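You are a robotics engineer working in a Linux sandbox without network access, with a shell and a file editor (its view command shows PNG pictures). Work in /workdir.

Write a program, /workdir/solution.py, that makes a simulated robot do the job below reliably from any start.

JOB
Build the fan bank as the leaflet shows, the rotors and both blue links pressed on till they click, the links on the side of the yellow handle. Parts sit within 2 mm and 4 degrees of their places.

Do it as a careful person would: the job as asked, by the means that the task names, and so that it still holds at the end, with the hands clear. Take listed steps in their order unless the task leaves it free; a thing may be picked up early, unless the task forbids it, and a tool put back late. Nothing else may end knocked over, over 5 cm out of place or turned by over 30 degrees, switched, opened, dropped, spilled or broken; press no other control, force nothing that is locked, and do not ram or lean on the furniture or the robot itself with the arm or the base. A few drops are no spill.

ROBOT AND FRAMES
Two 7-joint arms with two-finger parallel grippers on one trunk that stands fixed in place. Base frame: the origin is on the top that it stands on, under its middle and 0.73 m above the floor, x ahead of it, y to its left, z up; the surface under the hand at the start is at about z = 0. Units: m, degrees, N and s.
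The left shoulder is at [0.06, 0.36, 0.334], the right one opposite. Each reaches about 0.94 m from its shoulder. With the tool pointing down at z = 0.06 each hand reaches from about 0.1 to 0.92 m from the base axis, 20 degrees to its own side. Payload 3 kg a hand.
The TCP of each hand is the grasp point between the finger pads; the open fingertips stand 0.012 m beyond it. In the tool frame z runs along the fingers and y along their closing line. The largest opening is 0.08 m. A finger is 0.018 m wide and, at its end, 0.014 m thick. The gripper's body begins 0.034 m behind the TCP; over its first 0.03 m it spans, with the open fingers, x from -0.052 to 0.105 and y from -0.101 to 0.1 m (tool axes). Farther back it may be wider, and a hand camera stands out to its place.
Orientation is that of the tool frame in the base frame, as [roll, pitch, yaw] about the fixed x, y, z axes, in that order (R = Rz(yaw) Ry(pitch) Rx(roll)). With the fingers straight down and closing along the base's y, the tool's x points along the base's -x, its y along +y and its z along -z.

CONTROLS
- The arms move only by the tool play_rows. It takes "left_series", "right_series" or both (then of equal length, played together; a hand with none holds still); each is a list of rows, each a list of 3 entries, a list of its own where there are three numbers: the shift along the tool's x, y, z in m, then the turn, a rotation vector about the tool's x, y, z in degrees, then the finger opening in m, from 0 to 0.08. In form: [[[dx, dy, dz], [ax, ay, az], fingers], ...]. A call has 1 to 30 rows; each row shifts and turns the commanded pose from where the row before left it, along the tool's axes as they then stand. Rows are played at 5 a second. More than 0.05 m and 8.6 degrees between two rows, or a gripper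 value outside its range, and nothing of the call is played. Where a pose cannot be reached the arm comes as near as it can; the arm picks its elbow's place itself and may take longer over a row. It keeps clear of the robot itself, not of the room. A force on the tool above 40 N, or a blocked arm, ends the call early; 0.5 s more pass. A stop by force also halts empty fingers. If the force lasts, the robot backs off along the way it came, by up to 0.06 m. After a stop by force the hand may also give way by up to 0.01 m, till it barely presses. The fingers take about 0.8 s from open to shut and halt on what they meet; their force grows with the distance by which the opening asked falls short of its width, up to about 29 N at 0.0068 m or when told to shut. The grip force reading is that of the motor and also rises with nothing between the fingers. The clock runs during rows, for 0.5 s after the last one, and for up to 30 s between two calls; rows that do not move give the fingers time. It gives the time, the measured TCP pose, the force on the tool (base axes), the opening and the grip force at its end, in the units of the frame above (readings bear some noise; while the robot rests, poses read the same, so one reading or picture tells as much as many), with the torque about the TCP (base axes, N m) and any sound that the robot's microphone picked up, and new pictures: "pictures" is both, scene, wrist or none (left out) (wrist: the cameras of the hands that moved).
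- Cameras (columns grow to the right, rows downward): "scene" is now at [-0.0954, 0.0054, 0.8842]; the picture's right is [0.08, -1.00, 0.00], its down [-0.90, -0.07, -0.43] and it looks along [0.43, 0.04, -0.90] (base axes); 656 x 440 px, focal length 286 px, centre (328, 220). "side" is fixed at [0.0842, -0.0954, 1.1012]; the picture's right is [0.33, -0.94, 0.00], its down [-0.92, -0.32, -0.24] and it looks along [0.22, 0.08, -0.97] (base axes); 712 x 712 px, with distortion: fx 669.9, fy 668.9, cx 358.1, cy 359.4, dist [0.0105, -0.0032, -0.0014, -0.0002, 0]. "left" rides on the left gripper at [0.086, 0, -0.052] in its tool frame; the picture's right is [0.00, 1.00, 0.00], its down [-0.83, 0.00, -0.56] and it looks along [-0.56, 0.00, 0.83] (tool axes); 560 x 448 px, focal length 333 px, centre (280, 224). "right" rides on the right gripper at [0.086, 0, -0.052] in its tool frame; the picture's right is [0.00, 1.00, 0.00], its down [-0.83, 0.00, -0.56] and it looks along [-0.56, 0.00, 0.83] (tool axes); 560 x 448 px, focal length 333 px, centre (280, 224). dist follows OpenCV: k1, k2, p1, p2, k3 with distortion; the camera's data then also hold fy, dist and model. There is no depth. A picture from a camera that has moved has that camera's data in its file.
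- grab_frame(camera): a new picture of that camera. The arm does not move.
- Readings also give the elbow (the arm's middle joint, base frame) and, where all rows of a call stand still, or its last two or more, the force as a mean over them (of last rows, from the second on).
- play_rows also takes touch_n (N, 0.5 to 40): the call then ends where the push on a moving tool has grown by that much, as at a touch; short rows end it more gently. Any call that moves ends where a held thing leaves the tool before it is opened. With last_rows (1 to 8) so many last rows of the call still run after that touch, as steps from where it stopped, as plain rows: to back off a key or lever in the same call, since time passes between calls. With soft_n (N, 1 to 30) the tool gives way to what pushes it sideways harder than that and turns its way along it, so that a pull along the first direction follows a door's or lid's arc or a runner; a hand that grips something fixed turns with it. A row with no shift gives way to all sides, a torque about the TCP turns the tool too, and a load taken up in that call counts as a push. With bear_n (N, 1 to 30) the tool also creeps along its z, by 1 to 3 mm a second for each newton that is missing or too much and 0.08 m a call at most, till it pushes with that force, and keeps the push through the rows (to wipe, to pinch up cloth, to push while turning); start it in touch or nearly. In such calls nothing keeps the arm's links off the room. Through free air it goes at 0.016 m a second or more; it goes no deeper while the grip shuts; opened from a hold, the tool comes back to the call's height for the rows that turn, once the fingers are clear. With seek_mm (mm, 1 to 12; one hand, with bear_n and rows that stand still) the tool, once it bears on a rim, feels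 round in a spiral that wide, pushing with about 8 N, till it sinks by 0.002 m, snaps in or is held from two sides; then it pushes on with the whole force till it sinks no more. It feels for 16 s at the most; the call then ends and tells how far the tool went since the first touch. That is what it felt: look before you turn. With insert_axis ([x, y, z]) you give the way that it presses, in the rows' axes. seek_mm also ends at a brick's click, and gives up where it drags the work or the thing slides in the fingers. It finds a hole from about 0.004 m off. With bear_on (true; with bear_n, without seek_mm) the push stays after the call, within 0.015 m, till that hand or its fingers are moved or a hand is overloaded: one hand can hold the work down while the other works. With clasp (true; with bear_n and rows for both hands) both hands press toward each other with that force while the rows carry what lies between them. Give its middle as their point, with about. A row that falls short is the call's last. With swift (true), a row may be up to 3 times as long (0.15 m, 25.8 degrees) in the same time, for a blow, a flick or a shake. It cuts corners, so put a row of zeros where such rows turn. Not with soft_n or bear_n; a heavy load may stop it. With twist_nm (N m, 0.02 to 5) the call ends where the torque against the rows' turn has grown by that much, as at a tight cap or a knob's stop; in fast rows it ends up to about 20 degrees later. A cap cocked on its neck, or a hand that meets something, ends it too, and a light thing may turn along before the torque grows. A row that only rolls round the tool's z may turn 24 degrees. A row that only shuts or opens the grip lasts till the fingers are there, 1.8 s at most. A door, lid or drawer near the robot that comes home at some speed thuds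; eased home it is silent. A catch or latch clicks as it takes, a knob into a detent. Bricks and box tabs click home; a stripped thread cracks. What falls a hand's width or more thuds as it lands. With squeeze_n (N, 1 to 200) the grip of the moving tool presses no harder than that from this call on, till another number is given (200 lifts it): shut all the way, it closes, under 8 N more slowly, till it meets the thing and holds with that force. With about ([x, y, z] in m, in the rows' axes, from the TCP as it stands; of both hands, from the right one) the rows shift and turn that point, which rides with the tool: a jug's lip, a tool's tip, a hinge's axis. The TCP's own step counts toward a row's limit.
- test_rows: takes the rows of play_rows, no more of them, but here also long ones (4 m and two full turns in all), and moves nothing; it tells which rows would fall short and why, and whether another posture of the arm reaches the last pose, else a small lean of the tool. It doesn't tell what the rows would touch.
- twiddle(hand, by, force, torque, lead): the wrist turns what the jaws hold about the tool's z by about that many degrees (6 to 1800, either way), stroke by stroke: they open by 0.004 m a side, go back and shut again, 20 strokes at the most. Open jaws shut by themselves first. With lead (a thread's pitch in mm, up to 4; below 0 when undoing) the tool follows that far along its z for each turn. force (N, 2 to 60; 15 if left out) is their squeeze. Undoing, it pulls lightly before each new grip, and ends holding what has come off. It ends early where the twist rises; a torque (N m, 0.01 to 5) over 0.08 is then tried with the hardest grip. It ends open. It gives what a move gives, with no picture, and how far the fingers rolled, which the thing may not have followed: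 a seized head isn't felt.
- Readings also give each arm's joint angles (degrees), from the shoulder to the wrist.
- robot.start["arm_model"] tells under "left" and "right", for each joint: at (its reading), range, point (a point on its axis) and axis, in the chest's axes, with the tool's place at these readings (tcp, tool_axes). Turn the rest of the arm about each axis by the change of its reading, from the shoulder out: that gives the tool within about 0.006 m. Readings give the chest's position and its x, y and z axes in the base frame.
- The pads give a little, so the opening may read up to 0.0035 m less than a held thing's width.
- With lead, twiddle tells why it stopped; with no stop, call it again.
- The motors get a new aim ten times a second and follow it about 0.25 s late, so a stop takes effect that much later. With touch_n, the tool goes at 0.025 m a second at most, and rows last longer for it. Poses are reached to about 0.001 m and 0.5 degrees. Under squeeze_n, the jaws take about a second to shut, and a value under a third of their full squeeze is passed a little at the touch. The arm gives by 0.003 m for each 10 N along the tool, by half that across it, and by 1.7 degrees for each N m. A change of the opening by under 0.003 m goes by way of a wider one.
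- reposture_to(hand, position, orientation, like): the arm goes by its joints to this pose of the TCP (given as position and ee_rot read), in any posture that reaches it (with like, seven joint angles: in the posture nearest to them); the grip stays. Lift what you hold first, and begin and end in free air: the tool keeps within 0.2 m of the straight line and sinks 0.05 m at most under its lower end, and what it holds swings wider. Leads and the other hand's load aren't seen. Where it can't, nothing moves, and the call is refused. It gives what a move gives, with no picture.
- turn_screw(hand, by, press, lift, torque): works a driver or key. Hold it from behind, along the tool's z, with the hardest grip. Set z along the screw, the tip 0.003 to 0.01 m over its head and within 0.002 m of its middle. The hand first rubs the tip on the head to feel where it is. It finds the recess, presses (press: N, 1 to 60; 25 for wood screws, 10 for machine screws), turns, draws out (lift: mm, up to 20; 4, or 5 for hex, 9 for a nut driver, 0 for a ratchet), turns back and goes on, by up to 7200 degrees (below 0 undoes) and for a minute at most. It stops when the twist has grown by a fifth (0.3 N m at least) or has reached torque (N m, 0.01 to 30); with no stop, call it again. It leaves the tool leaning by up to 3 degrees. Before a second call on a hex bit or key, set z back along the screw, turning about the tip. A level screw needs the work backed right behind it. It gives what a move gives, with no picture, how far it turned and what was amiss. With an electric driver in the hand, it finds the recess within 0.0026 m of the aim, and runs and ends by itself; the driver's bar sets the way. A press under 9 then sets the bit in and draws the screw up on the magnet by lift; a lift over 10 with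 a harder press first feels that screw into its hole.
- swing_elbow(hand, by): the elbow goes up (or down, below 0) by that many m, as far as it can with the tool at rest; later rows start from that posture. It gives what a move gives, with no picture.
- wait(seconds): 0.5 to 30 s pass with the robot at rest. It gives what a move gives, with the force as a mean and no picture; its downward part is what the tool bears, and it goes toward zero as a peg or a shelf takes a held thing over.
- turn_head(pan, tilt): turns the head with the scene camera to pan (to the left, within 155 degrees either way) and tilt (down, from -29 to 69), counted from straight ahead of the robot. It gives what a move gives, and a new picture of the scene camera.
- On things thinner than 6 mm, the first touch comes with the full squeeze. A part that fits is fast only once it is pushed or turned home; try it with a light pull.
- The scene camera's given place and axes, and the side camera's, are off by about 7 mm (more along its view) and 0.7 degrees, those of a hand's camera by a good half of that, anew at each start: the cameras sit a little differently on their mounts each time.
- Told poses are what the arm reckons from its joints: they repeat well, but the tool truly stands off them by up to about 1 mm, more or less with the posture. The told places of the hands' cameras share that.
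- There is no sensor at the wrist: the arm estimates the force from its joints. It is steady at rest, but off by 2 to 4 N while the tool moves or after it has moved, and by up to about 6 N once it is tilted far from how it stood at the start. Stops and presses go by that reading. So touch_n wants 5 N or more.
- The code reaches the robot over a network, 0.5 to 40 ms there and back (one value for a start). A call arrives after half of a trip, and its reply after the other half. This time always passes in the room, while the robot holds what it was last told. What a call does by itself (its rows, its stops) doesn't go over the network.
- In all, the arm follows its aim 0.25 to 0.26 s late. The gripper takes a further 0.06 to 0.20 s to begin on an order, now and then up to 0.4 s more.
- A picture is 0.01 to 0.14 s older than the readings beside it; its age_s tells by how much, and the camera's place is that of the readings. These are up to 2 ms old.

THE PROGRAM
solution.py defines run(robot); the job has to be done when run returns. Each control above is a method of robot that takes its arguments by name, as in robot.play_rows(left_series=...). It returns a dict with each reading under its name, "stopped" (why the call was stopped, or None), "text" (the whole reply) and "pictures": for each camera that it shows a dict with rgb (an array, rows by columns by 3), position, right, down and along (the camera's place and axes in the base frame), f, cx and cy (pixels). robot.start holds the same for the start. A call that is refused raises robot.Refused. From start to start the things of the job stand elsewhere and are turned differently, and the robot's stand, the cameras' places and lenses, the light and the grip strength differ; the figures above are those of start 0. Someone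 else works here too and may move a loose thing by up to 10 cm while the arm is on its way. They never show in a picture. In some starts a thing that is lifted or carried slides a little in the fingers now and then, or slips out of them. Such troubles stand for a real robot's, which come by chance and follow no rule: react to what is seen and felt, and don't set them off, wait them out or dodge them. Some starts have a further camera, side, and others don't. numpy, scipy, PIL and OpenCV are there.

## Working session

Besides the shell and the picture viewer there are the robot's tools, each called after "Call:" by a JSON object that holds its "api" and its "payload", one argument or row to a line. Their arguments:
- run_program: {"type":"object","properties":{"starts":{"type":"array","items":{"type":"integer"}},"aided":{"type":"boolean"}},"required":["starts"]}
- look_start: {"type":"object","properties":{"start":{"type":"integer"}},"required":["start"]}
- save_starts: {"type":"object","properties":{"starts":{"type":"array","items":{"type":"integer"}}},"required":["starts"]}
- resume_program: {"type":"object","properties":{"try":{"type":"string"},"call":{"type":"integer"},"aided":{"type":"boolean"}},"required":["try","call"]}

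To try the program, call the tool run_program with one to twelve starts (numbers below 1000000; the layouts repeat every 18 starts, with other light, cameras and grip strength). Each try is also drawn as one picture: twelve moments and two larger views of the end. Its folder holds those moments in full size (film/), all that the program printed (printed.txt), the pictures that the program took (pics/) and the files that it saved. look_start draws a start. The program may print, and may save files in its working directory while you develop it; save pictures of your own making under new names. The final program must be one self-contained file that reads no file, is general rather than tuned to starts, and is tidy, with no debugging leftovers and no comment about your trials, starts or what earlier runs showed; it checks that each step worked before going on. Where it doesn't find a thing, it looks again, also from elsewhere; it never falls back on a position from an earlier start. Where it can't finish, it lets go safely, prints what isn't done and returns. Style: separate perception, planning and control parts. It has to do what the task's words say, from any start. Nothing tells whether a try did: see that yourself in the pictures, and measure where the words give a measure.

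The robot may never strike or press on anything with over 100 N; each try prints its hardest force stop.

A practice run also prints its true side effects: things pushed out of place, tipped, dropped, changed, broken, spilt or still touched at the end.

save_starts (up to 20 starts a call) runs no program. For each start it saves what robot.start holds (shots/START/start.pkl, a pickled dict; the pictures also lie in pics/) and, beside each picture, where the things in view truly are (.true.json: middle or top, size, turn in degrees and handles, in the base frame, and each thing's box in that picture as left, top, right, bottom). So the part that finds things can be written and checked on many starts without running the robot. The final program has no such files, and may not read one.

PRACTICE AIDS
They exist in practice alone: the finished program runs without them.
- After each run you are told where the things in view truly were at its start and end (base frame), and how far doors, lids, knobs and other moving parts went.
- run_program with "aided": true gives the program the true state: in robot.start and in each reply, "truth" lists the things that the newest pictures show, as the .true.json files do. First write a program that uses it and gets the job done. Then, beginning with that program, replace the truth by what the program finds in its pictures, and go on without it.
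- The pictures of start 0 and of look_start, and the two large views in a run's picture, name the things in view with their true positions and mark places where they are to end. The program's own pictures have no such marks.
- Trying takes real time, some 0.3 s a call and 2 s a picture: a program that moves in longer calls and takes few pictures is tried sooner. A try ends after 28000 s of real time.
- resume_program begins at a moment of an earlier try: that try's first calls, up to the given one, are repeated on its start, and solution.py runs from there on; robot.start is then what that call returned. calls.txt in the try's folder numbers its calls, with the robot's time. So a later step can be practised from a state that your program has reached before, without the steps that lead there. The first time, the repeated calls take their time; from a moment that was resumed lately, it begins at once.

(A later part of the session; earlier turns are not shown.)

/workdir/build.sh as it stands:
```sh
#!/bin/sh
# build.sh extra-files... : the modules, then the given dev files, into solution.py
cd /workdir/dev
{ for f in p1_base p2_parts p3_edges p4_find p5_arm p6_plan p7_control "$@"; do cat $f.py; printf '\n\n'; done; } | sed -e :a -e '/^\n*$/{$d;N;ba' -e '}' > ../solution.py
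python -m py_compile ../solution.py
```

Call:
{"api": "run_program", "payload": {
  "starts": [300,301,302,303,304,305,306,307,308,309,310,311],
  "aided": true
}}

```text
start 300: the program ran to its end; ended at 584 s after 504 calls; force stops 0; side effects: none; picture: runs/019_start300/film.png
truly, at the start (base frame, m): dust filter middle [0.446, 0.085, 0.032], turned -90.0 degrees; fan housing middle [0.285, 0.313, 0.027], turned -90.0 degrees; fan housing middle [0.258, 0.458, 0.027], turned 30.0 degrees; fan housing middle [0.451, 0.334, 0.027], turned 86.0 degrees; pink rotor middle [0.28, -0.14, 0.024], turned -90.0 degrees; pink rotor middle [0.28, -0.26, 0.024], turned -90.0 degrees; pink rotor middle [0.405, -0.25, 0.024], turned -90.0 degrees; blue link middle [0.426, -0.085, 0.019], turned 102.0 degrees; blue link middle [0.293, -0.34, 0.01], turned 12.0 degrees; fan leaflet middle [0.633, 0.034, 0.133], turned -90.0 degrees; teal work board middle [0.36, 0.085, 0.012], turned -90.0 degrees; fan carrier middle [0.296, 0.085, 0.024], turned -90.0 degrees
truly, at the end (base frame, m): dust filter middle [0.294, 0.085, 0.028], turned -90.0 degrees; fan housing middle [0.299, -0.009, 0.035], turned -90.0 degrees; fan housing middle [0.3, 0.179, 0.035], turned 0.0 degrees; fan housing middle [0.3, 0.086, 0.035], turned 90.0 degrees; pink rotor middle [0.299, -0.009, 0.036], turned -56.0 degrees; pink rotor middle [0.3, 0.086, 0.036], turned -31.0 degrees; pink rotor middle [0.301, 0.179, 0.036], turned -60.0 degrees; blue link middle [0.258, 0.038, 0.05], turned 90.0 degrees; blue link middle [0.259, 0.132, 0.05], turned 89.0 degrees
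[221] the rotor slipped out of the fingers
[232] the rotor is not where it was seen
[501] The fan bank is built.

start 301: the program ran to its end; ended at 453 s after 407 calls; force stops 0; side effects: none; picture: runs/019_start301/film.png
truly, at the start (base frame, m): dust filter middle [0.446, 0.085, 0.032], turned -90.0 degrees; fan housing middle [0.285, 0.313, 0.027], turned -90.0 degrees; fan housing middle [0.298, 0.479, 0.027], turned 23.0 degrees; fan housing middle [0.445, 0.342, 0.027], turned -13.0 degrees; pink rotor middle [0.28, -0.14, 0.024], turned -90.0 degrees; pink rotor middle [0.28, -0.26, 0.024], turned -90.0 degrees; pink rotor middle [0.405, -0.25, 0.024], turned -90.0 degrees; blue link middle [0.191, -0.016, 0.01], turned -117.0 degrees; blue link middle [0.192, -0.251, 0.01], turned -106.0 degrees; fan leaflet middle [0.628, 0.067, 0.133], turned -90.0 degrees; teal work board middle [0.36, 0.085, 0.012], turned -90.0 degrees; fan carrier middle [0.296, 0.085, 0.024], turned -90.0 degrees
truly, at the end (base frame, m): dust filter middle [0.295, 0.085, 0.028], turned -90.0 degrees; fan housing middle [0.3, -0.009, 0.035], turned -90.0 degrees; fan housing middle [0.3, 0.178, 0.035], turned 0.0 degrees; fan housing middle [0.3, 0.085, 0.035], turned -90.0 degrees; pink rotor middle [0.3, -0.009, 0.036], turned -60.0 degrees; pink rotor middle [0.301, 0.085, 0.036], turned -60.0 degrees; pink rotor middle [0.3, 0.179, 0.036], turned -60.0 degrees; blue link middle [0.259, 0.038, 0.05], turned -90.0 degrees; blue link middle [0.259, 0.132, 0.05], turned -90.0 degrees
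[140] the housing is not where it was seen
[404] The fan bank is built.

start 302: the program ran to its end; ended at 614 s after 539 calls; force stops 0; side effects: none; picture: runs/019_start302/film.png
truly, at the start (base frame, m): dust filter middle [0.446, -0.115, 0.032], turned -90.0 degrees; fan housing middle [0.416, 0.239, 0.027], turned -151.0 degrees; fan housing middle [0.197, 0.275, 0.024], turned -143.0 degrees; fan housing middle [0.463, 0.105, 0.027], turned -176.0 degrees; pink rotor middle [0.28, -0.34, 0.024], turned -90.0 degrees; pink rotor middle [0.28, -0.46, 0.024], turned -90.0 degrees; pink rotor middle [0.405, -0.45, 0.024], turned -90.0 degrees; blue link middle [0.356, -0.369, 0.019], turned -17.0 degrees; blue link middle [0.496, -0.371, 0.019], turned 100.0 degrees; fan leaflet middle [0.628, -0.09, 0.133], turned -90.0 degrees; teal work board middle [0.36, -0.115, 0.012], turned -90.0 degrees; fan carrier middle [0.296, -0.115, 0.024], turned -90.0 degrees
truly, at the end (base frame, m): dust filter middle [0.294, -0.116, 0.028], turned -90.0 degrees; fan housing middle [0.3, -0.115, 0.035], turned -180.0 degrees; fan housing middle [0.3, -0.021, 0.035], turned -180.0 degrees; fan housing middle [0.301, -0.209, 0.035], turned 90.0 degrees; pink rotor middle [0.301, -0.209, 0.036], turned -59.0 degrees; pink rotor middle [0.301, -0.115, 0.036], turned -30.0 degrees; pink rotor middle [0.3, -0.021, 0.036], turned -1.0 degrees; blue link middle [0.259, -0.162, 0.05], turned 90.0 degrees; blue link middle [0.259, -0.068, 0.05], turned 91.0 degrees
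[536] The fan bank is built.

start 303: the program ran to its end; ended at 563 s after 498 calls; force stops 0; side effects: none; picture: runs/019_start303/film.png
truly, at the start (base frame, m): dust filter middle [0.446, -0.015, 0.032], turned -90.0 degrees; fan housing middle [0.267, 0.268, 0.027], turned 85.0 degrees; fan housing middle [0.245, 0.39, 0.027], turned 169.0 degrees; fan housing middle [0.399, 0.211, 0.027], turned 96.0 degrees; pink rotor middle [0.28, -0.24, 0.024], turned -90.0 degrees; pink rotor middle [0.28, -0.36, 0.024], turned -90.0 degrees; pink rotor middle [0.405, -0.35, 0.024], turned -90.0 degrees; blue link middle [0.483, -0.328, 0.019], turned 66.0 degrees; blue link middle [0.348, -0.23, 0.019], turned 12.0 degrees; fan leaflet middle [0.63, -0.015, 0.133], turned -90.0 degrees; teal work board middle [0.36, -0.015, 0.012], turned -90.0 degrees; fan carrier middle [0.296, -0.015, 0.024], turned -90.0 degrees
truly, at the end (base frame, m): dust filter middle [0.295, -0.014, 0.028], turned -90.0 degrees; fan housing middle [0.3, -0.014, 0.035], turned 0.0 degrees; fan housing middle [0.3, 0.08, 0.035], turned 90.0 degrees; fan housing middle [0.3, -0.108, 0.035], turned 0.0 degrees; pink rotor middle [0.3, -0.108, 0.036], turned -60.0 degrees; pink rotor middle [0.3, -0.014, 0.036], turned -33.0 degrees; pink rotor middle [0.3, 0.08, 0.036], turned -90.0 degrees; blue link middle [0.259, 0.032, 0.05], turned 90.0 degrees; blue link middle [0.259, -0.062, 0.05], turned 90.0 degrees
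[495] The fan bank is built.

start 304: the program ran to its end; ended at 564 s after 479 calls; force stops 0; side effects: none; picture: runs/019_start304/film.png
truly, at the start (base frame, m): dust filter middle [0.446, -0.015, 0.032], turned -90.0 degrees; fan housing middle [0.287, 0.238, 0.027], turned 71.0 degrees; fan housing middle [0.325, 0.403, 0.025], turned -105.0 degrees; fan housing middle [0.454, 0.25, 0.027], turned -12.0 degrees; pink rotor middle [0.28, -0.24, 0.024], turned -90.0 degrees; pink rotor middle [0.28, -0.36, 0.024], turned -90.0 degrees; pink rotor middle [0.405, -0.35, 0.024], turned -90.0 degrees; blue link middle [0.527, -0.33, 0.01], turned 151.0 degrees; blue link middle [0.503, -0.27, 0.019], turned -38.0 degrees; fan leaflet middle [0.63, -0.015, 0.133], turned -90.0 degrees; teal work board middle [0.36, -0.015, 0.012], turned -90.0 degrees; fan carrier middle [0.296, -0.015, 0.024], turned -90.0 degrees
truly, at the end (base frame, m): dust filter middle [0.293, -0.015, 0.028], turned -90.0 degrees; fan housing middle [0.299, -0.109, 0.035], turned 0.0 degrees; fan housing middle [0.3, 0.079, 0.035], turned -180.0 degrees; fan housing middle [0.299, -0.015, 0.035], turned 0.0 degrees; pink rotor middle [0.3, -0.109, 0.036], turned -60.0 degrees; pink rotor middle [0.299, -0.015, 0.036], turned -30.0 degrees; pink rotor middle [0.3, 0.079, 0.036], turned -60.0 degrees; blue link middle [0.258, 0.032, 0.05], turned 90.0 degrees; blue link middle [0.258, -0.062, 0.05], turned 90.0 degrees
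[476] The fan bank is built.

start 305: the program ran to its end; ended at 676 s after 577 calls; force stops 0; side effects: none; picture: runs/019_start305/film.png
truly, at the start (base frame, m): dust filter middle [0.446, -0.115, 0.032], turned -90.0 degrees; fan housing middle [0.285, 0.113, 0.027], turned -90.0 degrees; fan housing middle [0.206, 0.284, 0.026], turned 103.0 degrees; fan housing middle [0.458, 0.209, 0.027], turned -85.0 degrees; pink rotor middle [0.28, -0.34, 0.024], turned -90.0 degrees; pink rotor middle [0.28, -0.46, 0.024], turned -90.0 degrees; pink rotor middle [0.405, -0.45, 0.024], turned -90.0 degrees; blue link middle [0.405, -0.281, 0.019], turned -4.0 degrees; blue link middle [0.406, -0.349, 0.019], turned -137.0 degrees; fan leaflet middle [0.626, -0.098, 0.133], turned -91.0 degrees; teal work board middle [0.36, -0.115, 0.012], turned -90.0 degrees; fan carrier middle [0.296, -0.115, 0.024], turned -90.0 degrees
truly, at the end (base frame, m): dust filter middle [0.295, -0.116, 0.028], turned -90.0 degrees; fan housing middle [0.301, -0.209, 0.035], turned -90.0 degrees; fan housing middle [0.3, -0.021, 0.035], turned 0.0 degrees; fan housing middle [0.3, -0.115, 0.035], turned 180.0 degrees; pink rotor middle [0.301, -0.209, 0.036], turned -60.0 degrees; pink rotor middle [0.3, -0.115, 0.036], turned -29.0 degrees; pink rotor middle [0.3, -0.021, 0.036], turned 10.0 degrees; blue link middle [0.259, -0.162, 0.05], turned 90.0 degrees; blue link middle [0.259, -0.068, 0.05], turned 91.0 degrees
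[145] the housing slipped out of the fingers
[319] the rotor slipped out of the fingers
[574] The fan bank is built.

start 306: the program ran to its end; ended at 581 s after 507 calls; force stops 0; side effects: none; picture: runs/019_start306/film.png
truly, at the start (base frame, m): dust filter middle [0.446, -0.015, 0.032], turned -90.0 degrees; fan housing middle [0.192, 0.234, 0.023], turned 23.0 degrees; fan housing middle [0.351, 0.384, 0.027], turned -101.0 degrees; fan housing middle [0.383, 0.248, 0.027], turned -20.0 degrees; pink rotor middle [0.28, -0.24, 0.024], turned -90.0 degrees; pink rotor middle [0.28, -0.36, 0.024], turned -90.0 degrees; pink rotor middle [0.405, -0.35, 0.024], turned -90.0 degrees; blue link middle [0.442, -0.42, 0.019], turned 162.0 degrees; blue link middle [0.39, -0.203, 0.019], turned -149.0 degrees; fan leaflet middle [0.63, -0.015, 0.133], turned -90.0 degrees; teal work board middle [0.36, -0.015, 0.012], turned -90.0 degrees; fan carrier middle [0.296, -0.015, 0.024], turned -90.0 degrees
truly, at the end (base frame, m): dust filter middle [0.294, -0.015, 0.028], turned -90.0 degrees; fan housing middle [0.299, -0.109, 0.035], turned 90.0 degrees; fan housing middle [0.299, 0.08, 0.035], turned -90.0 degrees; fan housing middle [0.3, -0.014, 0.035], turned 0.0 degrees; pink rotor middle [0.3, -0.109, 0.036], turned -88.0 degrees; pink rotor middle [0.3, -0.014, 0.036], turned -30.0 degrees; pink rotor middle [0.299, 0.08, 0.036], turned -90.0 degrees; blue link middle [0.258, 0.032, 0.05], turned 90.0 degrees; blue link middle [0.258, -0.062, 0.05], turned 91.0 degrees
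[208] the rotor is not where it was seen
[504] The fan bank is built.

start 307: the program ran to its end; ended at 610 s after 518 calls; force stops 0; side effects: none; picture: runs/019_start307/film.png
truly, at the start (base frame, m): dust filter middle [0.396, -0.165, 0.032], turned -90.0 degrees; fan housing middle [0.177, 0.103, 0.027], turned 101.0 degrees; fan housing middle [0.168, 0.246, 0.027], turned -33.0 degrees; fan housing middle [0.412, 0.19, 0.027], turned 59.0 degrees; pink rotor middle [0.23, -0.39, 0.024], turned -90.0 degrees; pink rotor middle [0.23, -0.51, 0.024], turned -90.0 degrees; pink rotor middle [0.355, -0.5, 0.024], turned -90.0 degrees; blue link middle [0.143, -0.19, 0.01], turned 138.0 degrees; blue link middle [0.448, -0.376, 0.019], turned 77.0 degrees; fan leaflet middle [0.58, -0.165, 0.133], turned -90.0 degrees; teal work board middle [0.31, -0.165, 0.012], turned -90.0 degrees
truly, at the end (base frame, m): dust filter middle [0.245, -0.166, 0.028], turned -90.0 degrees; fan housing middle [0.251, -0.259, 0.035], turned 180.0 degrees; fan housing middle [0.25, -0.071, 0.035], turned 0.0 degrees; fan housing middle [0.25, -0.165, 0.035], turned 0.0 degrees; pink rotor middle [0.251, -0.259, 0.036], turned -60.0 degrees; pink rotor middle [0.25, -0.165, 0.036], turned -30.0 degrees; pink rotor middle [0.25, -0.071, 0.036], turned 0.0 degrees; blue link middle [0.209, -0.212, 0.05], turned 90.0 degrees; blue link middle [0.209, -0.118, 0.05], turned 91.0 degrees
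[220] the rotor is not where it was seen
[515] The fan bank is built.

start 308: the program ran to its end; ended at 713 s after 600 calls; force stops 0; side effects: none; picture: runs/019_start308/film.png
truly, at the start (base frame, m): dust filter middle [0.396, -0.065, 0.032], turned -90.0 degrees; fan housing middle [0.162, 0.172, 0.027], turned 130.0 degrees; fan housing middle [0.28, 0.366, 0.023], turned 43.0 degrees; fan housing middle [0.387, 0.178, 0.027], turned 95.0 degrees; pink rotor middle [0.23, -0.29, 0.024], turned -90.0 degrees; pink rotor middle [0.23, -0.41, 0.024], turned -90.0 degrees; pink rotor middle [0.355, -0.4, 0.024], turned -90.0 degrees; blue link middle [0.207, -0.502, 0.01], turned 93.0 degrees; blue link middle [0.364, -0.242, 0.019], turned 50.0 degrees; fan leaflet middle [0.58, -0.065, 0.133], turned -90.0 degrees; teal work board middle [0.31, -0.065, 0.012], turned -90.0 degrees
truly, at the end (base frame, m): dust filter middle [0.245, -0.065, 0.028], turned -90.0 degrees; fan housing middle [0.25, -0.159, 0.035], turned -180.0 degrees; fan housing middle [0.25, 0.03, 0.035], turned 90.0 degrees; fan housing middle [0.25, -0.064, 0.035], turned 90.0 degrees; pink rotor middle [0.25, -0.159, 0.036], turned -60.0 degrees; pink rotor middle [0.25, -0.064, 0.036], turned -47.0 degrees; pink rotor middle [0.25, 0.03, 0.036], turned -30.0 degrees; blue link middle [0.209, -0.018, 0.05], turned 90.0 degrees; blue link middle [0.209, -0.112, 0.05], turned 90.0 degrees
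[194] the housing slipped out of the fingers
[288] the rotor slipped out of the fingers
[316] the left arm did not get through: refused: it found no way there; nothing moved
[597] The fan bank is built.

start 309: the program ran to its end; ended at 614 s after 536 calls; force stops 0; side effects: none; picture: runs/019_start309/film.png
truly, at the start (base frame, m): dust filter middle [0.449, -0.039, 0.032], turned 88.0 degrees; fan housing middle [0.285, 0.213, 0.027], turned -90.0 degrees; fan housing middle [0.314, 0.43, 0.02], turned -90.0 degrees; fan housing middle [0.476, 0.279, 0.027], turned -164.0 degrees; pink rotor middle [0.28, -0.24, 0.024], turned -90.0 degrees; pink rotor middle [0.28, -0.36, 0.024], turned -90.0 degrees; pink rotor middle [0.405, -0.35, 0.024], turned -90.0 degrees; blue link middle [0.504, -0.264, 0.019], turned -65.0 degrees; blue link middle [0.492, -0.307, 0.019], turned 94.0 degrees; fan leaflet middle [0.63, -0.015, 0.133], turned -90.0 degrees; teal work board middle [0.36, -0.015, 0.012], turned -90.0 degrees
truly, at the end (base frame, m): dust filter middle [0.295, -0.014, 0.028], turned -90.0 degrees; fan housing middle [0.301, -0.109, 0.035], turned -90.0 degrees; fan housing middle [0.3, 0.079, 0.035], turned -180.0 degrees; fan housing middle [0.3, -0.015, 0.035], turned -180.0 degrees; pink rotor middle [0.301, -0.109, 0.036], turned -60.0 degrees; pink rotor middle [0.3, -0.015, 0.036], turned -30.0 degrees; pink rotor middle [0.3, 0.079, 0.036], turned -90.0 degrees; blue link middle [0.259, -0.062, 0.05], turned 90.0 degrees; blue link middle [0.259, 0.032, 0.05], turned 90.0 degrees
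[145] there is no way to take the housing
[533] The fan bank is built.

start 310: the program ran to its end; ended at 566 s after 485 calls; force stops 0; side effects: none; picture: runs/019_start310/film.png
truly, at the start (base frame, m): dust filter middle [0.446, -0.115, 0.032], turned -90.0 degrees; fan housing middle [0.248, 0.121, 0.027], turned -166.0 degrees; fan housing middle [0.253, 0.244, 0.027], turned 175.0 degrees; fan housing middle [0.451, 0.161, 0.027], turned -11.0 degrees; pink rotor middle [0.28, -0.34, 0.024], turned -90.0 degrees; pink rotor middle [0.28, -0.46, 0.024], turned -90.0 degrees; pink rotor middle [0.405, -0.45, 0.024], turned -90.0 degrees; blue link middle [0.5, -0.299, 0.019], turned -117.0 degrees; blue link middle [0.36, -0.337, 0.019], turned 11.0 degrees; fan leaflet middle [0.63, -0.115, 0.133], turned -90.0 degrees; teal work board middle [0.36, -0.115, 0.012], turned -90.0 degrees; fan carrier middle [0.296, -0.115, 0.024], turned -90.0 degrees
truly, at the end (base frame, m): dust filter middle [0.295, -0.115, 0.028], turned -90.0 degrees; fan housing middle [0.3, -0.209, 0.035], turned 180.0 degrees; fan housing middle [0.3, -0.021, 0.035], turned 180.0 degrees; fan housing middle [0.299, -0.115, 0.035], turned -90.0 degrees; pink rotor middle [0.3, -0.209, 0.036], turned -60.0 degrees; pink rotor middle [0.3, -0.115, 0.036], turned -30.0 degrees; pink rotor middle [0.3, -0.021, 0.036], turned -30.0 degrees; blue link middle [0.259, -0.068, 0.05], turned 91.0 degrees; blue link middle [0.259, -0.162, 0.05], turned 90.0 degrees
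[482] The fan bank is built.

start 311: the program ran to its end; ended at 706 s after 601 calls; force stops 0; side effects: none; picture: runs/019_start311/film.png
truly, at the start (base frame, m): dust filter middle [0.446, -0.115, 0.032], turned -90.0 degrees; fan housing middle [0.319, 0.104, 0.027], turned 12.0 degrees; fan housing middle [0.213, 0.259, 0.027], turned 116.0 degrees; fan housing middle [0.378, 0.228, 0.027], turned -103.0 degrees; pink rotor middle [0.28, -0.34, 0.024], turned -90.0 degrees; pink rotor middle [0.28, -0.46, 0.024], turned -90.0 degrees; pink rotor middle [0.405, -0.45, 0.024], turned -90.0 degrees; blue link middle [0.413, -0.293, 0.019], turned -144.0 degrees; blue link middle [0.505, -0.425, 0.019], turned -147.0 degrees; fan leaflet middle [0.63, -0.115, 0.133], turned -90.0 degrees; teal work board middle [0.36, -0.115, 0.012], turned -90.0 degrees; fan carrier middle [0.296, -0.115, 0.024], turned -90.0 degrees
truly, at the end (base frame, m): dust filter middle [0.294, -0.115, 0.028], turned -90.0 degrees; fan housing middle [0.3, -0.209, 0.035], turned 0.0 degrees; fan housing middle [0.3, -0.021, 0.035], turned 90.0 degrees; fan housing middle [0.3, -0.115, 0.035], turned -180.0 degrees; pink rotor middle [0.3, -0.209, 0.036], turned -60.0 degrees; pink rotor middle [0.301, -0.115, 0.036], turned -30.0 degrees; pink rotor middle [0.3, -0.021, 0.036], turned -30.0 degrees; blue link middle [0.259, -0.162, 0.05], turned 91.0 degrees; blue link middle [0.259, -0.068, 0.05], turned 91.0 degrees
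[77] the dust filter slipped out of the fingers
[506] the link is not where it was seen
[598] The fan bank is built.
```

View /workdir/runs/019_start311/film.png

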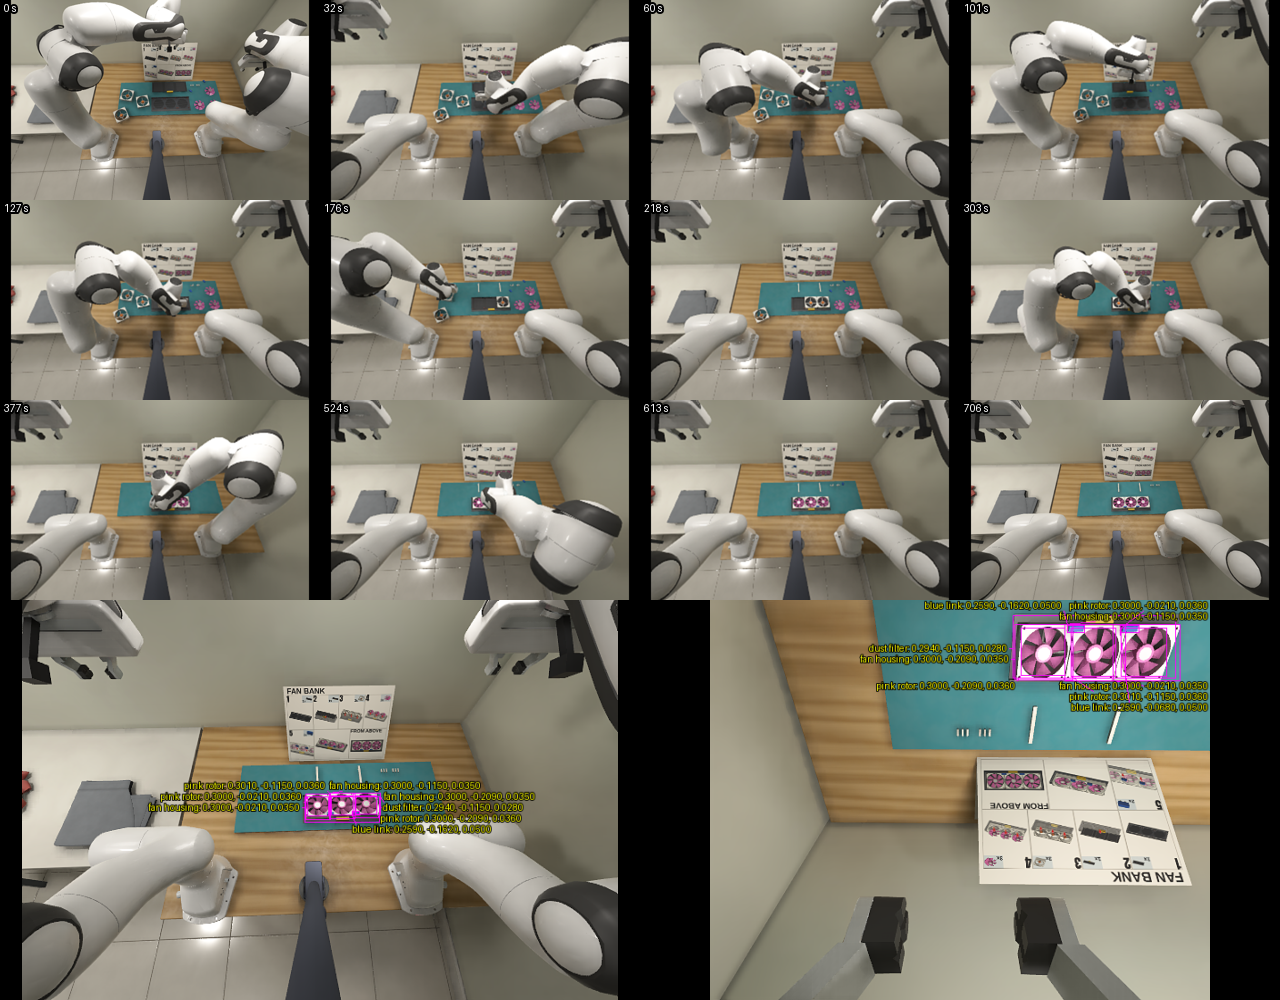

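```bash
cd /workdir; for s in 308 309 311; do echo == $s; grep -n -B8 -A8 -E "did not get through|no way to take|link is not where" runs/019_start$s/log.txt | cut -c1-220; done; for s in $(seq 300 311); do echo $s $(grep -c "heard: snap" runs/019_start$s/log.txt) $(grep -c "NOT SEATED" runs/019_start$s/log.txt) $(grep -c thud runs/019_start$s/log.txt) $(grep REAL runs/019_start$s/log.txt); done
```

```text
== 308
118-[298 377s] PLAN rotor [ 317.7 -383.4   44.6] [ -4.3 -14.7   0.5] left cost 1.1 lean -13 open 45 seat [ 44  61  40  76 -63  45  14]
119-[302 382s]   v57 measure rotor [ 317.7 -383.2   45.2] [ -8.7 -18.6   1.8] d[0.  0.2 0.6] [-4.2 -4.   0. ] 0.88   TRUE [ 321. -385.   36.] y-78.0 t21
120-[306 386s]     sink to 81.2 F7 left 0.1 F [ 0.8 -1.5 -0.6]
121-[307 386s]   v58 follow rotor [ 317.8 -383.3   45.2] [ -8.8 -18.6   1.9] d[ 0.1 -0.1  0. ] [-0.1 -0.  -0. ] 0.80   TRUE [ 321. -385.   36.] y-78.0 t21
122-[311 392s]     sink to 51.4 F7 left 0.9 F [ 1.2 -0.5 -0.5]
123-[312 393s]     grasp True 30.8 10.5
124-[314 395s]   v59 hold d[0.1 0.1 0. ] [-0.1 -0.2  0. ] 0.85
125-[315 395s]    ! reposture_to refused: it found no way there; nothing moved
126:the left arm did not get through: refused: it found no way there; nothing moved
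127-[317 397s]   v60 hold d[ 0.  0. -0.] [-0.  -0.1  0. ] 0.84
128-[324 404s]   v61 hold d[-0.1 -0.   0. ] [ 0.   0.1 -0. ] 0.90
129-[324 404s]   v61 carrier d[ 0.1  0.7 -0.3] [ 0.2  0.7 -0.4] 0.67
130-[328 408s]     sink to 77.7 F7 left 0.4 F [ 0.3 -0.6  0.2]
131-[330 409s]   v62 hold d[-0.  0.  0.] [ 0.1  0.1 -0. ] 0.92
132-[330 409s]   v62 carrier d[0.3 0.2 0.2] [-0.1 -0.2  0. ] 0.68
133-[334 415s]    ! play_rows heard: snap
134-[335 417s]     sink to 48.2 F7 left 5.2 F [ 0.  -0.5  2.8]
== 309
32-[138 159s]     sink to 55.0 F7 left -0.1 F [ 0.3 -0.8 -3.3]
33-[139 159s]   v26 hold d[-0.  0.  0.] [0.  0.1 0. ] 0.98
34-[139 159s]   v26 carrier d[-0.3  0.4  0. ] [ 0. -0. -0.] 0.83
35-[142 164s]     sink to 34.9 F7 left 5.3 F [ 1.1 -2.9 -3. ]
36-[142 164s]     pressed housing left 0.2 d[0.3 0.3 0.2] [-0.1 -0.2  0.2]
37-[145 167s]   v27 carrier d[0.7 0.  0.3] [ 0.  -0.2  0.1] 0.84
38-[145 167s]   v27 measure housing [ 300.2 -109.2   47.4] [-0.  -0.3  0.4] d[ 0.1  0.1 -0.2] [ 0.  -0.2 -0.2] 0.92   TRUE [ 301. -109.   35.] y-90.0 t0
39-[145 167s]   SEATED housing 0
40:there is no way to take the housing
41-[150 175s] v28 stock R(280,-359,33/t0) R(405,-349,33/t0) R(280,-240,33/t0) L(507,-262,18/t89) L(493,-301,21/t0) H(475,281,39/t0)
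42-[150 175s] PLAN housing [475.7 281.2  39.1] [ 0.  -0.  16.9] right cost 0.4 lean 0 open 37 seat [ 53  57   6  66  -6  57 -17]
43-[153 180s]   v29 measure housing [475.4 280.5  39.6] [ 0.  -0.2 16.7] d[-0.3 -0.7  0.5] [ 0.1 -0.2 -0.2] 0.95   TRUE [476. 279.  27.] y-164.0 t0
44-[157 184s]     sink to 55.4 F7 left 0.1 F [-1.1 -2.9 -2.7]
45-[158 184s]   v30 follow housing [475.1 280.2  39.6] [-0.  -0.2 16.7] d[-0.3 -0.3  0. ] [-0.1 -0.  -0. ] 0.92   TRUE [476. 279.  27.] y-164.0 t0
46-[162 189s]     sink to 32.1 F7 left -0.2 F [ 0.6 -1.7 -1.2]
47-[163 190s]     grasp True 22.8 40.3
48-[165 192s]   v31 hold d[-0.2  0.1 -0.1] [-0.   0.1  0. ] 0.97
== 311
189-[479 565s]   v81 hold d[-0.  -0.  -0.1] [-0.1 -0.8  0.3] 0.96
190-[483 568s]   v82 hold d[ 0.  0. -0.] [ 0.2 -1.  -0.1] 0.98
191-[487 574s]     sink to 32.0 F7 left 0.3 F [0.3 0.2 0.2]
192-[488 574s]   v83 hold d[ 0.1  0.  -0. ] [ 0.2 -0.9 -0.1] 0.88
193-[493 578s]     sink to 26.5 F7 left 2.5 F [-0.2  0.5  0. ]
194-[498 584s] v84 stock L(379,-404,18/t89)
195-[498 584s] PLAN link [ 379.6 -404.1   18.5] [  90.     0.  -179.3] left cost 1.6 lean 44 open 37 stand [61 58 12 77 61  9 96]
196-[506 595s]   v85 measure link None None 0.00 
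197:the link is not where it was seen
198-[513 604s] v86 stock L(475,-413,18/t89)
199-[516 608s] v87 stock L(475,-413,18/t89)
200-[516 608s] PLAN link [ 475.9 -413.2   18.5] [ 90.    0.  175.8] left cost 3.9 lean -31 open 37 stand [ 53  72  14  48  12  35 -48]
201-[524 619s]   v88 measure link [ 475.9 -413.1   18.3] [ 90.   -0.  175.2] d[-0.   0.1 -0.2] [ 0.   0.  -0.7] 0.73   TRUE [ 476. -411.   19.] y176.0 t90
202-[526 622s]     sink to 41.2 F7 left 0.2 F [ 0.6  0.5 -1.3]
203-[527 622s]   v89 follow link [ 475.8 -414.1   18.2] [ 90.   -0.  175.5] d[-0.1 -1.  -0.1] [-0.   0.   0.4] 0.63   TRUE [ 476. -411.   19.] y176.0 t90
204-[531 626s]     sink to 29.8 F7 left -0.1 F [ 0.7 -0.6 -1. ]
205-[532 628s]     grasp True 25.6 8.2
300 5 0 0 [504 584s] REAL 948s cpu 61s
301 5 0 0 [407 453s] REAL 780s cpu 47s
302 5 0 0 [539 614s] REAL 964s cpu 54s
303 5 0 0 [498 563s] REAL 931s cpu 52s
304 5 0 0 [479 564s] REAL 933s cpu 60s
305 5 0 0 [577 676s] REAL 1021s cpu 66s
306 5 0 0 [507 581s] REAL 980s cpu 58s
307 5 0 0 [518 610s] REAL 963s cpu 61s
308 5 1 0 [600 713s] REAL 1084s cpu 87s
309 5 0 0 [536 614s] REAL 992s cpu 59s
310 5 0 0 [485 566s] REAL 943s cpu 57s
311 5 0 0 [601 706s] REAL 1063s cpu 72s
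```

```bash
cd /workdir && sed -n 1,32p runs/019_start309/log.txt | cut -c1-240; echo; grep -n -E "PLAN|stock|no way" runs/019_start309/log.txt | sed -n 1,16p | cut -c1-240; echo; grep -n -B14 -A12 "NOT SEATED" runs/019_start308/log.txt | cut -c1-220; sed -n 100,150p runs/019_start308/log.txt | cut -c1-220
```

```text
[37 40s] calib 5 mount [  1.3  -4.9 -10.5] [ 0.6  0.4 -0.5] carrier [299.8 -14.8  19. ] [ 0.  -0.   0.3]
[41 44s] v8 stock R(280,-359,33/t0) R(405,-349,33/t0) R(280,-240,33/t0) L(496,-305,13/t0) L(494,-265,20/t0)
[63 69s] calib 5 mount [-0.2 -4.9 -1.8] [ 0.2  0.3 -0.1] carrier [300.5 -14.8  19. ] [-0.  -0.   0.2]
[67 74s] v14 stock R(280,-359,33/t0) R(405,-349,33/t0) R(280,-240,33/t0) L(496,-305,13/t0) L(494,-265,20/t0) F(560,-51,16/t0) H(285,213,38/t0) H(476,279,38/t0)
[70 80s] v15 stock R(280,-359,33/t0) R(405,-349,33/t0) H(476,279,38/t0) F(443,-38,25/t0) H(284,212,38/t0) R(280,-240,33/t0) R(485,250,33/t0) L(507,-262,18/t89) L(493,-301,21/t0)
[70 80s] PLAN dust filter [443.1 -38.7  25.9] [ -0.  -0. 178.] left cost 2.0 lean 19 open 64 seat [ 26  28  16 123 -57  23 -92]
[76 91s]   v16 measure dust filter [443.9 -38.6  25.8] [ -0.2   0.1 177.9] d[ 0.8  0.1 -0.1] [ 0.2 -0.1 -0.1] 0.74   TRUE [449. -39.  32.] y88.0 t0
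[80 95s]     sink to 59.0 F7 left 0.1 F [-1.4 -1.7  1.2]
[81 95s]   v17 follow dust filter [444.  -38.9  25.8] [ -0.2   0.1 178.1] d[ 0.  -0.3 -0. ] [-0.  -0.   0.1] 0.72   TRUE [449. -39.  32.] y88.0 t0
[85 100s]     sink to 42.8 F7 left -0.5 F [-0.5 -1.4  0.7]
[86 101s]     grasp True 49.3 39.5
[88 102s]   v18 hold d[ 0.2 -0.1  0. ] [-0.1  0.   0.1] 0.97
[95 110s]   v19 hold d[ 0.1 -0.  -0.1] [-0.  0.  0.] 0.88
[95 110s]   v19 carrier d[-0.3  0.1 -0.2] [-0.1 -0.   0.1] 0.87
[99 115s]     sink to 56.2 F7 left 0.9 F [ 4.4 -0.5 -0.6]
[100 115s]   v20 hold d[ 0.1 -0.   0. ] [-0.  0.  0.] 0.95
[100 115s]   v20 carrier d[-0.1 -0.  -0. ] [ 0. -0. -0.] 0.72
[105 122s]     sink to 33.0 F7 left 5.5 F [ 2.7 -1.1  1.4]
[105 122s]     pressed dust filter left 0.4 d[0.1 0.2 0.4] [0.1 0.1 0.1]
[108 124s]   v21 carrier d[-0.1  0.1  0.1] [-0.1  0.  -0.1] 0.86
[108 124s]   v21 measure dust filter [300.5 -14.1  21.7] [-0.1  0.1  0.3] d[ 0.5  0.5 -0.3] [0.1 0.1 0.2] 0.69   TRUE [295. -14.  28.] y-90.0 t0
[108 124s]   SEATED dust filter 0
[108 124s] PLAN housing [284.6 212.9  39. ] [-0.1  0.  -0. ] right cost 0.8 lean 0 open 37 seat [ 59  32   9 112  -8  36  14]
[116 136s]   v22 measure housing [283.7 213.7  39.4] [ 0.1 -0.2  0.4] d[-1.   0.7  0.4] [ 0.1 -0.2  0.4] 0.94   TRUE [285. 213.  27.] y-90.0 t0
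[120 141s]     sink to 55.1 F7 left -0.4 F [ 0.  -1.1 -1.6]
[121 141s]   v23 follow housing [283.7 213.4  39.8] [ 0.1 -0.1  0.4] d[ 0.1 -0.3  0.5] [-0.   0.1  0. ] 0.92   TRUE [285. 213.  27.] y-90.0 t0
[125 146s]     sink to 32.3 F7 left -0.0 F [ 0.8 -3.2 -0.3]
[126 147s]     grasp True 22.8 39.9
[128 149s]   v24 hold d[-0.1  0.2  0.2] [0.  0.1 0. ] 0.96
[135 155s]   v25 hold d[-0. -0.  0.] [ 0.  0. -0.] 0.96
[135 155s]   v25 carrier d[-1.2 -1.   0. ] [-0.1  0.   0.2] 0.82
[138 159s]     sink to 55.0 F7 left -0.1 F [ 0.3 -0.8 -3.3]

2:[41 44s] v8 stock R(280,-359,33/t0) R(405,-349,33/t0) R(280,-240,33/t0) L(496,-305,13/t0) L(494,-265,20/t0)
4:[67 74s] v14 stock R(280,-359,33/t0) R(405,-349,33/t0) R(280,-240,33/t0) L(496,-305,13/t0) L(494,-265,20/t0) F(560,-51,16/t0) H(285,213,38/t0) H(476,279,38/t0)
5:[70 80s] v15 stock R(280,-359,33/t0) R(405,-349,33/t0) H(476,279,38/t0) F(443,-38,25/t0) H(284,212,38/t0) R(280,-240,33/t0) R(485,250,33/t0) L(507,-262,18/t89) L(493,-301,21/t0)
6:[70 80s] PLAN dust filter [443.1 -38.7  25.9] [ -0.  -0. 178.] left cost 2.0 lean 19 open 64 seat [ 26  28  16 123 -57  23 -92]
23:[108 124s] PLAN housing [284.6 212.9  39. ] [-0.1  0.  -0. ] right cost 0.8 lean 0 open 37 seat [ 59  32   9 112  -8  36  14]
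40:there is no way to take the housing
41:[150 175s] v28 stock R(280,-359,33/t0) R(405,-349,33/t0) R(280,-240,33/t0) L(507,-262,18/t89) L(493,-301,21/t0) H(475,281,39/t0)
42:[150 175s] PLAN housing [475.7 281.2  39.1] [ 0.  -0.  16.9] right cost 0.4 lean 0 open 37 seat [ 53  57   6  66  -6  57 -17]
59:[188 217s] v35 stock R(280,-359,33/t0) R(405,-349,33/t0) R(280,-240,33/t0) L(507,-262,18/t89) L(493,-301,21/t0)
60:[191 221s] v36 stock R(280,-359,33/t0) R(405,-349,33/t0) R(280,-240,33/t0) L(507,-262,18/t89) L(493,-301,21/t0)
61:[194 225s] v37 stock R(280,-359,33/t0) R(405,-349,33/t0) R(280,-240,33/t0) L(507,-262,18/t89) L(493,-301,21/t0)
62:[198 231s] v38 stock R(280,-359,33/t0) R(405,-349,33/t0) R(280,-240,33/t0) L(507,-262,18/t89) L(493,-301,21/t0) H(312,434,32/t9)
63:[198 231s] PLAN housing [312.6 434.3  32.9] [-9.8  0.1  0.5] left cost 1.5 lean 24 open 37 seat [-22  -4   0 164  17  44  -7]
80:[238 282s] PLAN rotor [ 280.9 -240.1   34. ] [ 0. -0.  0.] left cost 0.5 lean 0 open 45 seat [ 48  38  23 106 -22  41  -6]
98:[264 312s] PLAN rotor [ 280.7 -359.9   34. ] [ 0.  0. -0.] left cost 1.2 lean -10 open 45 seat [ 33  70  57  77 -56  56 -25]
116:[302 354s] PLAN rotor [ 405.1 -349.1   34. ] [0. 0. 0.] left cost 0.6 lean 0 open 45 seat [60 65  9 52 -9 63  7]

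240-[594 704s]   v103 carrier d[ 0. -0.  0.] [ 0. -0. -0.] 0.88
241-[594 704s]   v103 measure housing [249.7 -64.4  47.2] [ 0.  -0.   0.2] d[-0.   0.1 -0.6] [-0.1  0.1 -0.1] 0.94   TRUE [250. -64.  35.] y90.0 t0
242-[594 704s]   SEATED housing 1
243-[594 704s]   v103 carrier d[ 0. -0.  0.] [ 0. -0. -0.] 0.88
244-[594 704s]   v103 measure housing [249.4  29.7  48.1] [0.  0.  0.2] d[0.1 0.1 0.2] [-0.1  0.1 -0.1] 0.94   TRUE [250.  30.  35.] y90.0 t0
245-[594 704s]   SEATED housing 2
246-[594 704s]   v103 carrier d[ 0. -0.  0.] [ 0. -0. -0.] 0.88
247-[594 704s]   v103 measure rotor [ 250.3 -159.7   45.3] [ 0.  -0.   0.2] d[ 0.1 -1.3 -1.4] [-0.   0.1 -0. ] 0.92   TRUE [ 250. -159.   36.] y-60.0 t0
248-[594 704s]   SEATED rotor 0
249-[594 704s]   v103 carrier d[ 0. -0.  0.] [ 0. -0. -0.] 0.88
250-[594 704s]   v103 measure rotor [249.8 -64.4  44.9] [ 0.  -0.   0.2] d[-0.   0.1 -2. ] [-0.1  0.1 -0. ] 0.89   TRUE [250. -64.  36.] y-47.0 t0
251-[594 704s]   SEATED rotor 1
252-[594 704s]   v103 carrier d[ 0. -0.  0.] [ 0. -0. -0.] 0.88
253-[594 704s]   v103 measure rotor None None 0.27 
254:[594 704s]   NOT SEATED rotor 2
255-[594 704s]   v103 carrier d[ 0. -0.  0.] [ 0. -0. -0.] 0.88
256-[594 704s]   v103 measure link [ 208.6 -112.    47. ] [ 0.  -0.  90.5] d[-0.1 -0.4 -0.7] [-0.1  0.1  0.3] 0.53   TRUE [ 209. -112.   50.] y90.0 t0
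257-[594 704s]   SEATED link 0
258-[594 704s]   v103 carrier d[ 0. -0.  0.] [ 0. -0. -0.] 0.88
259-[594 704s]   v103 measure link [208.1 -18.2  47. ] [ 0.   0.  90.6] d[-0.2 -0.5 -0.8] [-0.1  0.1  0.4] 0.53   TRUE [209. -18.  50.] y90.0 t0
260-[594 704s]   SEATED link 1
261-[597 708s]   v104 FIND carrier d[-0.1 -0.6  1.7] [ 0.8 -0.2 -0. ] 0.82
262-[597 708s]   v104 carrier d[ 0.  -0.   0.1] [ 0.1 -0.  -0. ] 0.82
263-[597 708s]   v104 measure rotor [248.9  27.9  49.4] [-0.  -0.   0.2] d[-0.3 -0.6  0.2] [-0.9  0.2  0. ] 0.85   TRUE [250.  30.  36.] y-30.0 t0
264-[597 708s]   SEATED rotor 2
265-The fan bank is built.
266-[600 713s] REAL 1084s cpu 87s
[264 336s]    ! play_rows heard: snap
[265 338s]     sink to 46.9 F7 left 5.2 F [1.9 1.8 3.4]
[265 338s]     pressed rotor left 0.1 d[0.  0.4 0.1] [-0.  -0.  -0.1]
[268 340s]   v51 carrier d[ 0.1 -0.1  0.3] [ 0.2  0.1 -0.2] 0.84
[268 340s]   v51 measure rotor [ 250.1 -159.5   46.3] [-0.1  0.   0.2] d[0.  0.3 0.7] [-0.1  0.1  0. ] 0.88   TRUE [ 250. -160.   36.] y-60.0 t0
[268 340s]   SEATED rotor 0
[268 340s] PLAN rotor [ 231.3 -410.1   34. ] [0. 0. 0.] left cost 3.6 lean -19 open 45 seat [ 43  77  58  60 -42  60 -63]
[273 348s]   v52 measure rotor [ 229.9 -410.    34. ] [-0.  0.  0.] d[-1.4  0.1 -0. ] [-0.  0.  0.] 0.82   TRUE [ 230. -410.   24.] y-90.0 t0
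[277 352s]     sink to 51.8 F7 left -0.7 F [1.  1.3 0.9]
[278 352s]   v53 follow rotor [ 230.2 -409.9   33.9] [0. 0. 0.] d[ 0.4  0.1 -0.1] [ 0.1 -0.  -0. ] 0.83   TRUE [ 230. -410.   24.] y-90.0 t0
[282 356s]     sink to 41.4 F7 left 0.5 F [-0.9 -0.2  2.8]
[283 358s]     grasp True 30.8 10.8
[285 360s]   v54 hold d[-0.1  0.  -0.1] [-0.4  0.1  0.1] 0.78
[287 363s]    ! reposture_to stopped (left hand): the held thing left the tool; the commanded pose is now the measured one
the rotor slipped out of the fingers
[294 372s] v55 stock R(320,-382,34/t0) L(206,-502,6/t0) L(360,-240,18/t90)
[294 372s] PLAN rotor [ 320.2 -382.3   34. ] [ 0. -0.  0.] left cost 0.8 lean 9 open 45 seat [ 59  71  23  43 -13  72  72]
[298 377s]   v56 measure rotor [ 317.7 -383.4   44.6] [ -4.3 -14.7   0.5] d[-2.5 -1.1 10.6] [ -4.2 -14.7  -0. ] 0.79   TRUE [ 321. -385.   36.] y-78.0 t21
[298 377s] PLAN rotor [ 317.7 -383.4   44.6] [ -4.3 -14.7   0.5] left cost 1.1 lean -13 open 45 seat [ 44  61  40  76 -63  45  14]
[302 382s]   v57 measure rotor [ 317.7 -383.2   45.2] [ -8.7 -18.6   1.8] d[0.  0.2 0.6] [-4.2 -4.   0. ] 0.88   TRUE [ 321. -385.   36.] y-78.0 t21
[306 386s]     sink to 81.2 F7 left 0.1 F [ 0.8 -1.5 -0.6]
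[307 386s]   v58 follow rotor [ 317.8 -383.3   45.2] [ -8.8 -18.6   1.9] d[ 0.1 -0.1  0. ] [-0.1 -0.  -0. ] 0.80   TRUE [ 321. -385.   36.] y-78.0 t21
[311 392s]     sink to 51.4 F7 left 0.9 F [ 1.2 -0.5 -0.5]
[312 393s]     grasp True 30.8 10.5
[314 395s]   v59 hold d[0.1 0.1 0. ] [-0.1 -0.2  0. ] 0.85
[315 395s]    ! reposture_to refused: it found no way there; nothing moved
the left arm did not get through: refused: it found no way there; nothing moved
[317 397s]   v60 hold d[ 0.  0. -0.] [-0.  -0.1  0. ] 0.84
[324 404s]   v61 hold d[-0.1 -0.   0. ] [ 0.   0.1 -0. ] 0.90
[324 404s]   v61 carrier d[ 0.1  0.7 -0.3] [ 0.2  0.7 -0.4] 0.67
[328 408s]     sink to 77.7 F7 left 0.4 F [ 0.3 -0.6  0.2]
[330 409s]   v62 hold d[-0.  0.  0.] [ 0.1  0.1 -0. ] 0.92
[330 409s]   v62 carrier d[0.3 0.2 0.2] [-0.1 -0.2  0. ] 0.68
[334 415s]    ! play_rows heard: snap
[335 417s]     sink to 48.2 F7 left 5.2 F [ 0.  -0.5  2.8]
[335 417s]     pressed rotor left 0.1 d[-0.1 -0.   0.1] [-0.  -0.  -0.2]
[338 419s]   v63 carrier d[ 0.3 -0.4 -0.6] [-0.1 -0.5 -0. ] 0.72
[338 419s]   v63 measure rotor [250.9 -65.5  45. ] [-0. -0.  0.] d[ 0.4 -0.5 -0.3] [ 0.  -0.1 -0. ] 0.79   TRUE [250. -64.  36.] y-47.0 t0
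[338 419s]   SEATED rotor 1
[345 428s] v64 stock L(206,-502,6/t0) L(360,-240,18/t90) R(354,-398,33/t0)
[345 428s] PLAN rotor [ 354.9 -398.7   34. ] [0. 0. 0.] right cost 0.8 lean 10 open 45 seat [-13  -4   6 168  -2  26  -5]
[349 433s]   v65 measure rotor [ 354.1 -399.2   34. ] [0. 0. 0.] d[-0.9 -0.5 -0. ] [0. 0. 0.] 0.92   TRUE [ 355. -399.   24.] y-90.0 t0
[352 436s]     sink to 50.8 F7 left 0.6 F [ 0.5  0.6 -1.5]
[353 436s]   v66 follow rotor [ 354.1 -399.2   33.9] [-0.  0.  0.] d[ 0.  0. -0.] [-0. -0.  0.] 0.82   TRUE [ 355. -399.   24.] y-90.0 t0
[357 440s]     sink to 40.5 F7 left -0.1 F [ 0.6  0.4 -1. ]
[358 442s]     grasp True 31.1 10.6
[360 444s]   v67 hold d[-0.  -0.  -0.1] [ 0.  -0.1 -0. ] 0.94
[368 453s]   v68 hold d[-0.4  0.   2.9] [ 0.1 -0.6  0. ] 0.94
[368 453s]   v68 carrier d[ 0.1 -0.  -0.4] [0.7 0.4 0. ] 0.85
[372 457s]     sink to 80.5 F7 left 0.6 F [ 1.3 -2.1 -1.5]
[374 458s]   v69 hold d[-0.  0.  0.] [-0. -0. -0.] 0.94
```

```bash
cd /workdir && ./build.sh p8_job && grep -c -E "pickle|open\(|truth" solution.py; md5sum solution.py; cp solution.py solution_020.py
```

```text
0
4855112ea6eaf24d5778836cc81d0fdf  solution.py
```

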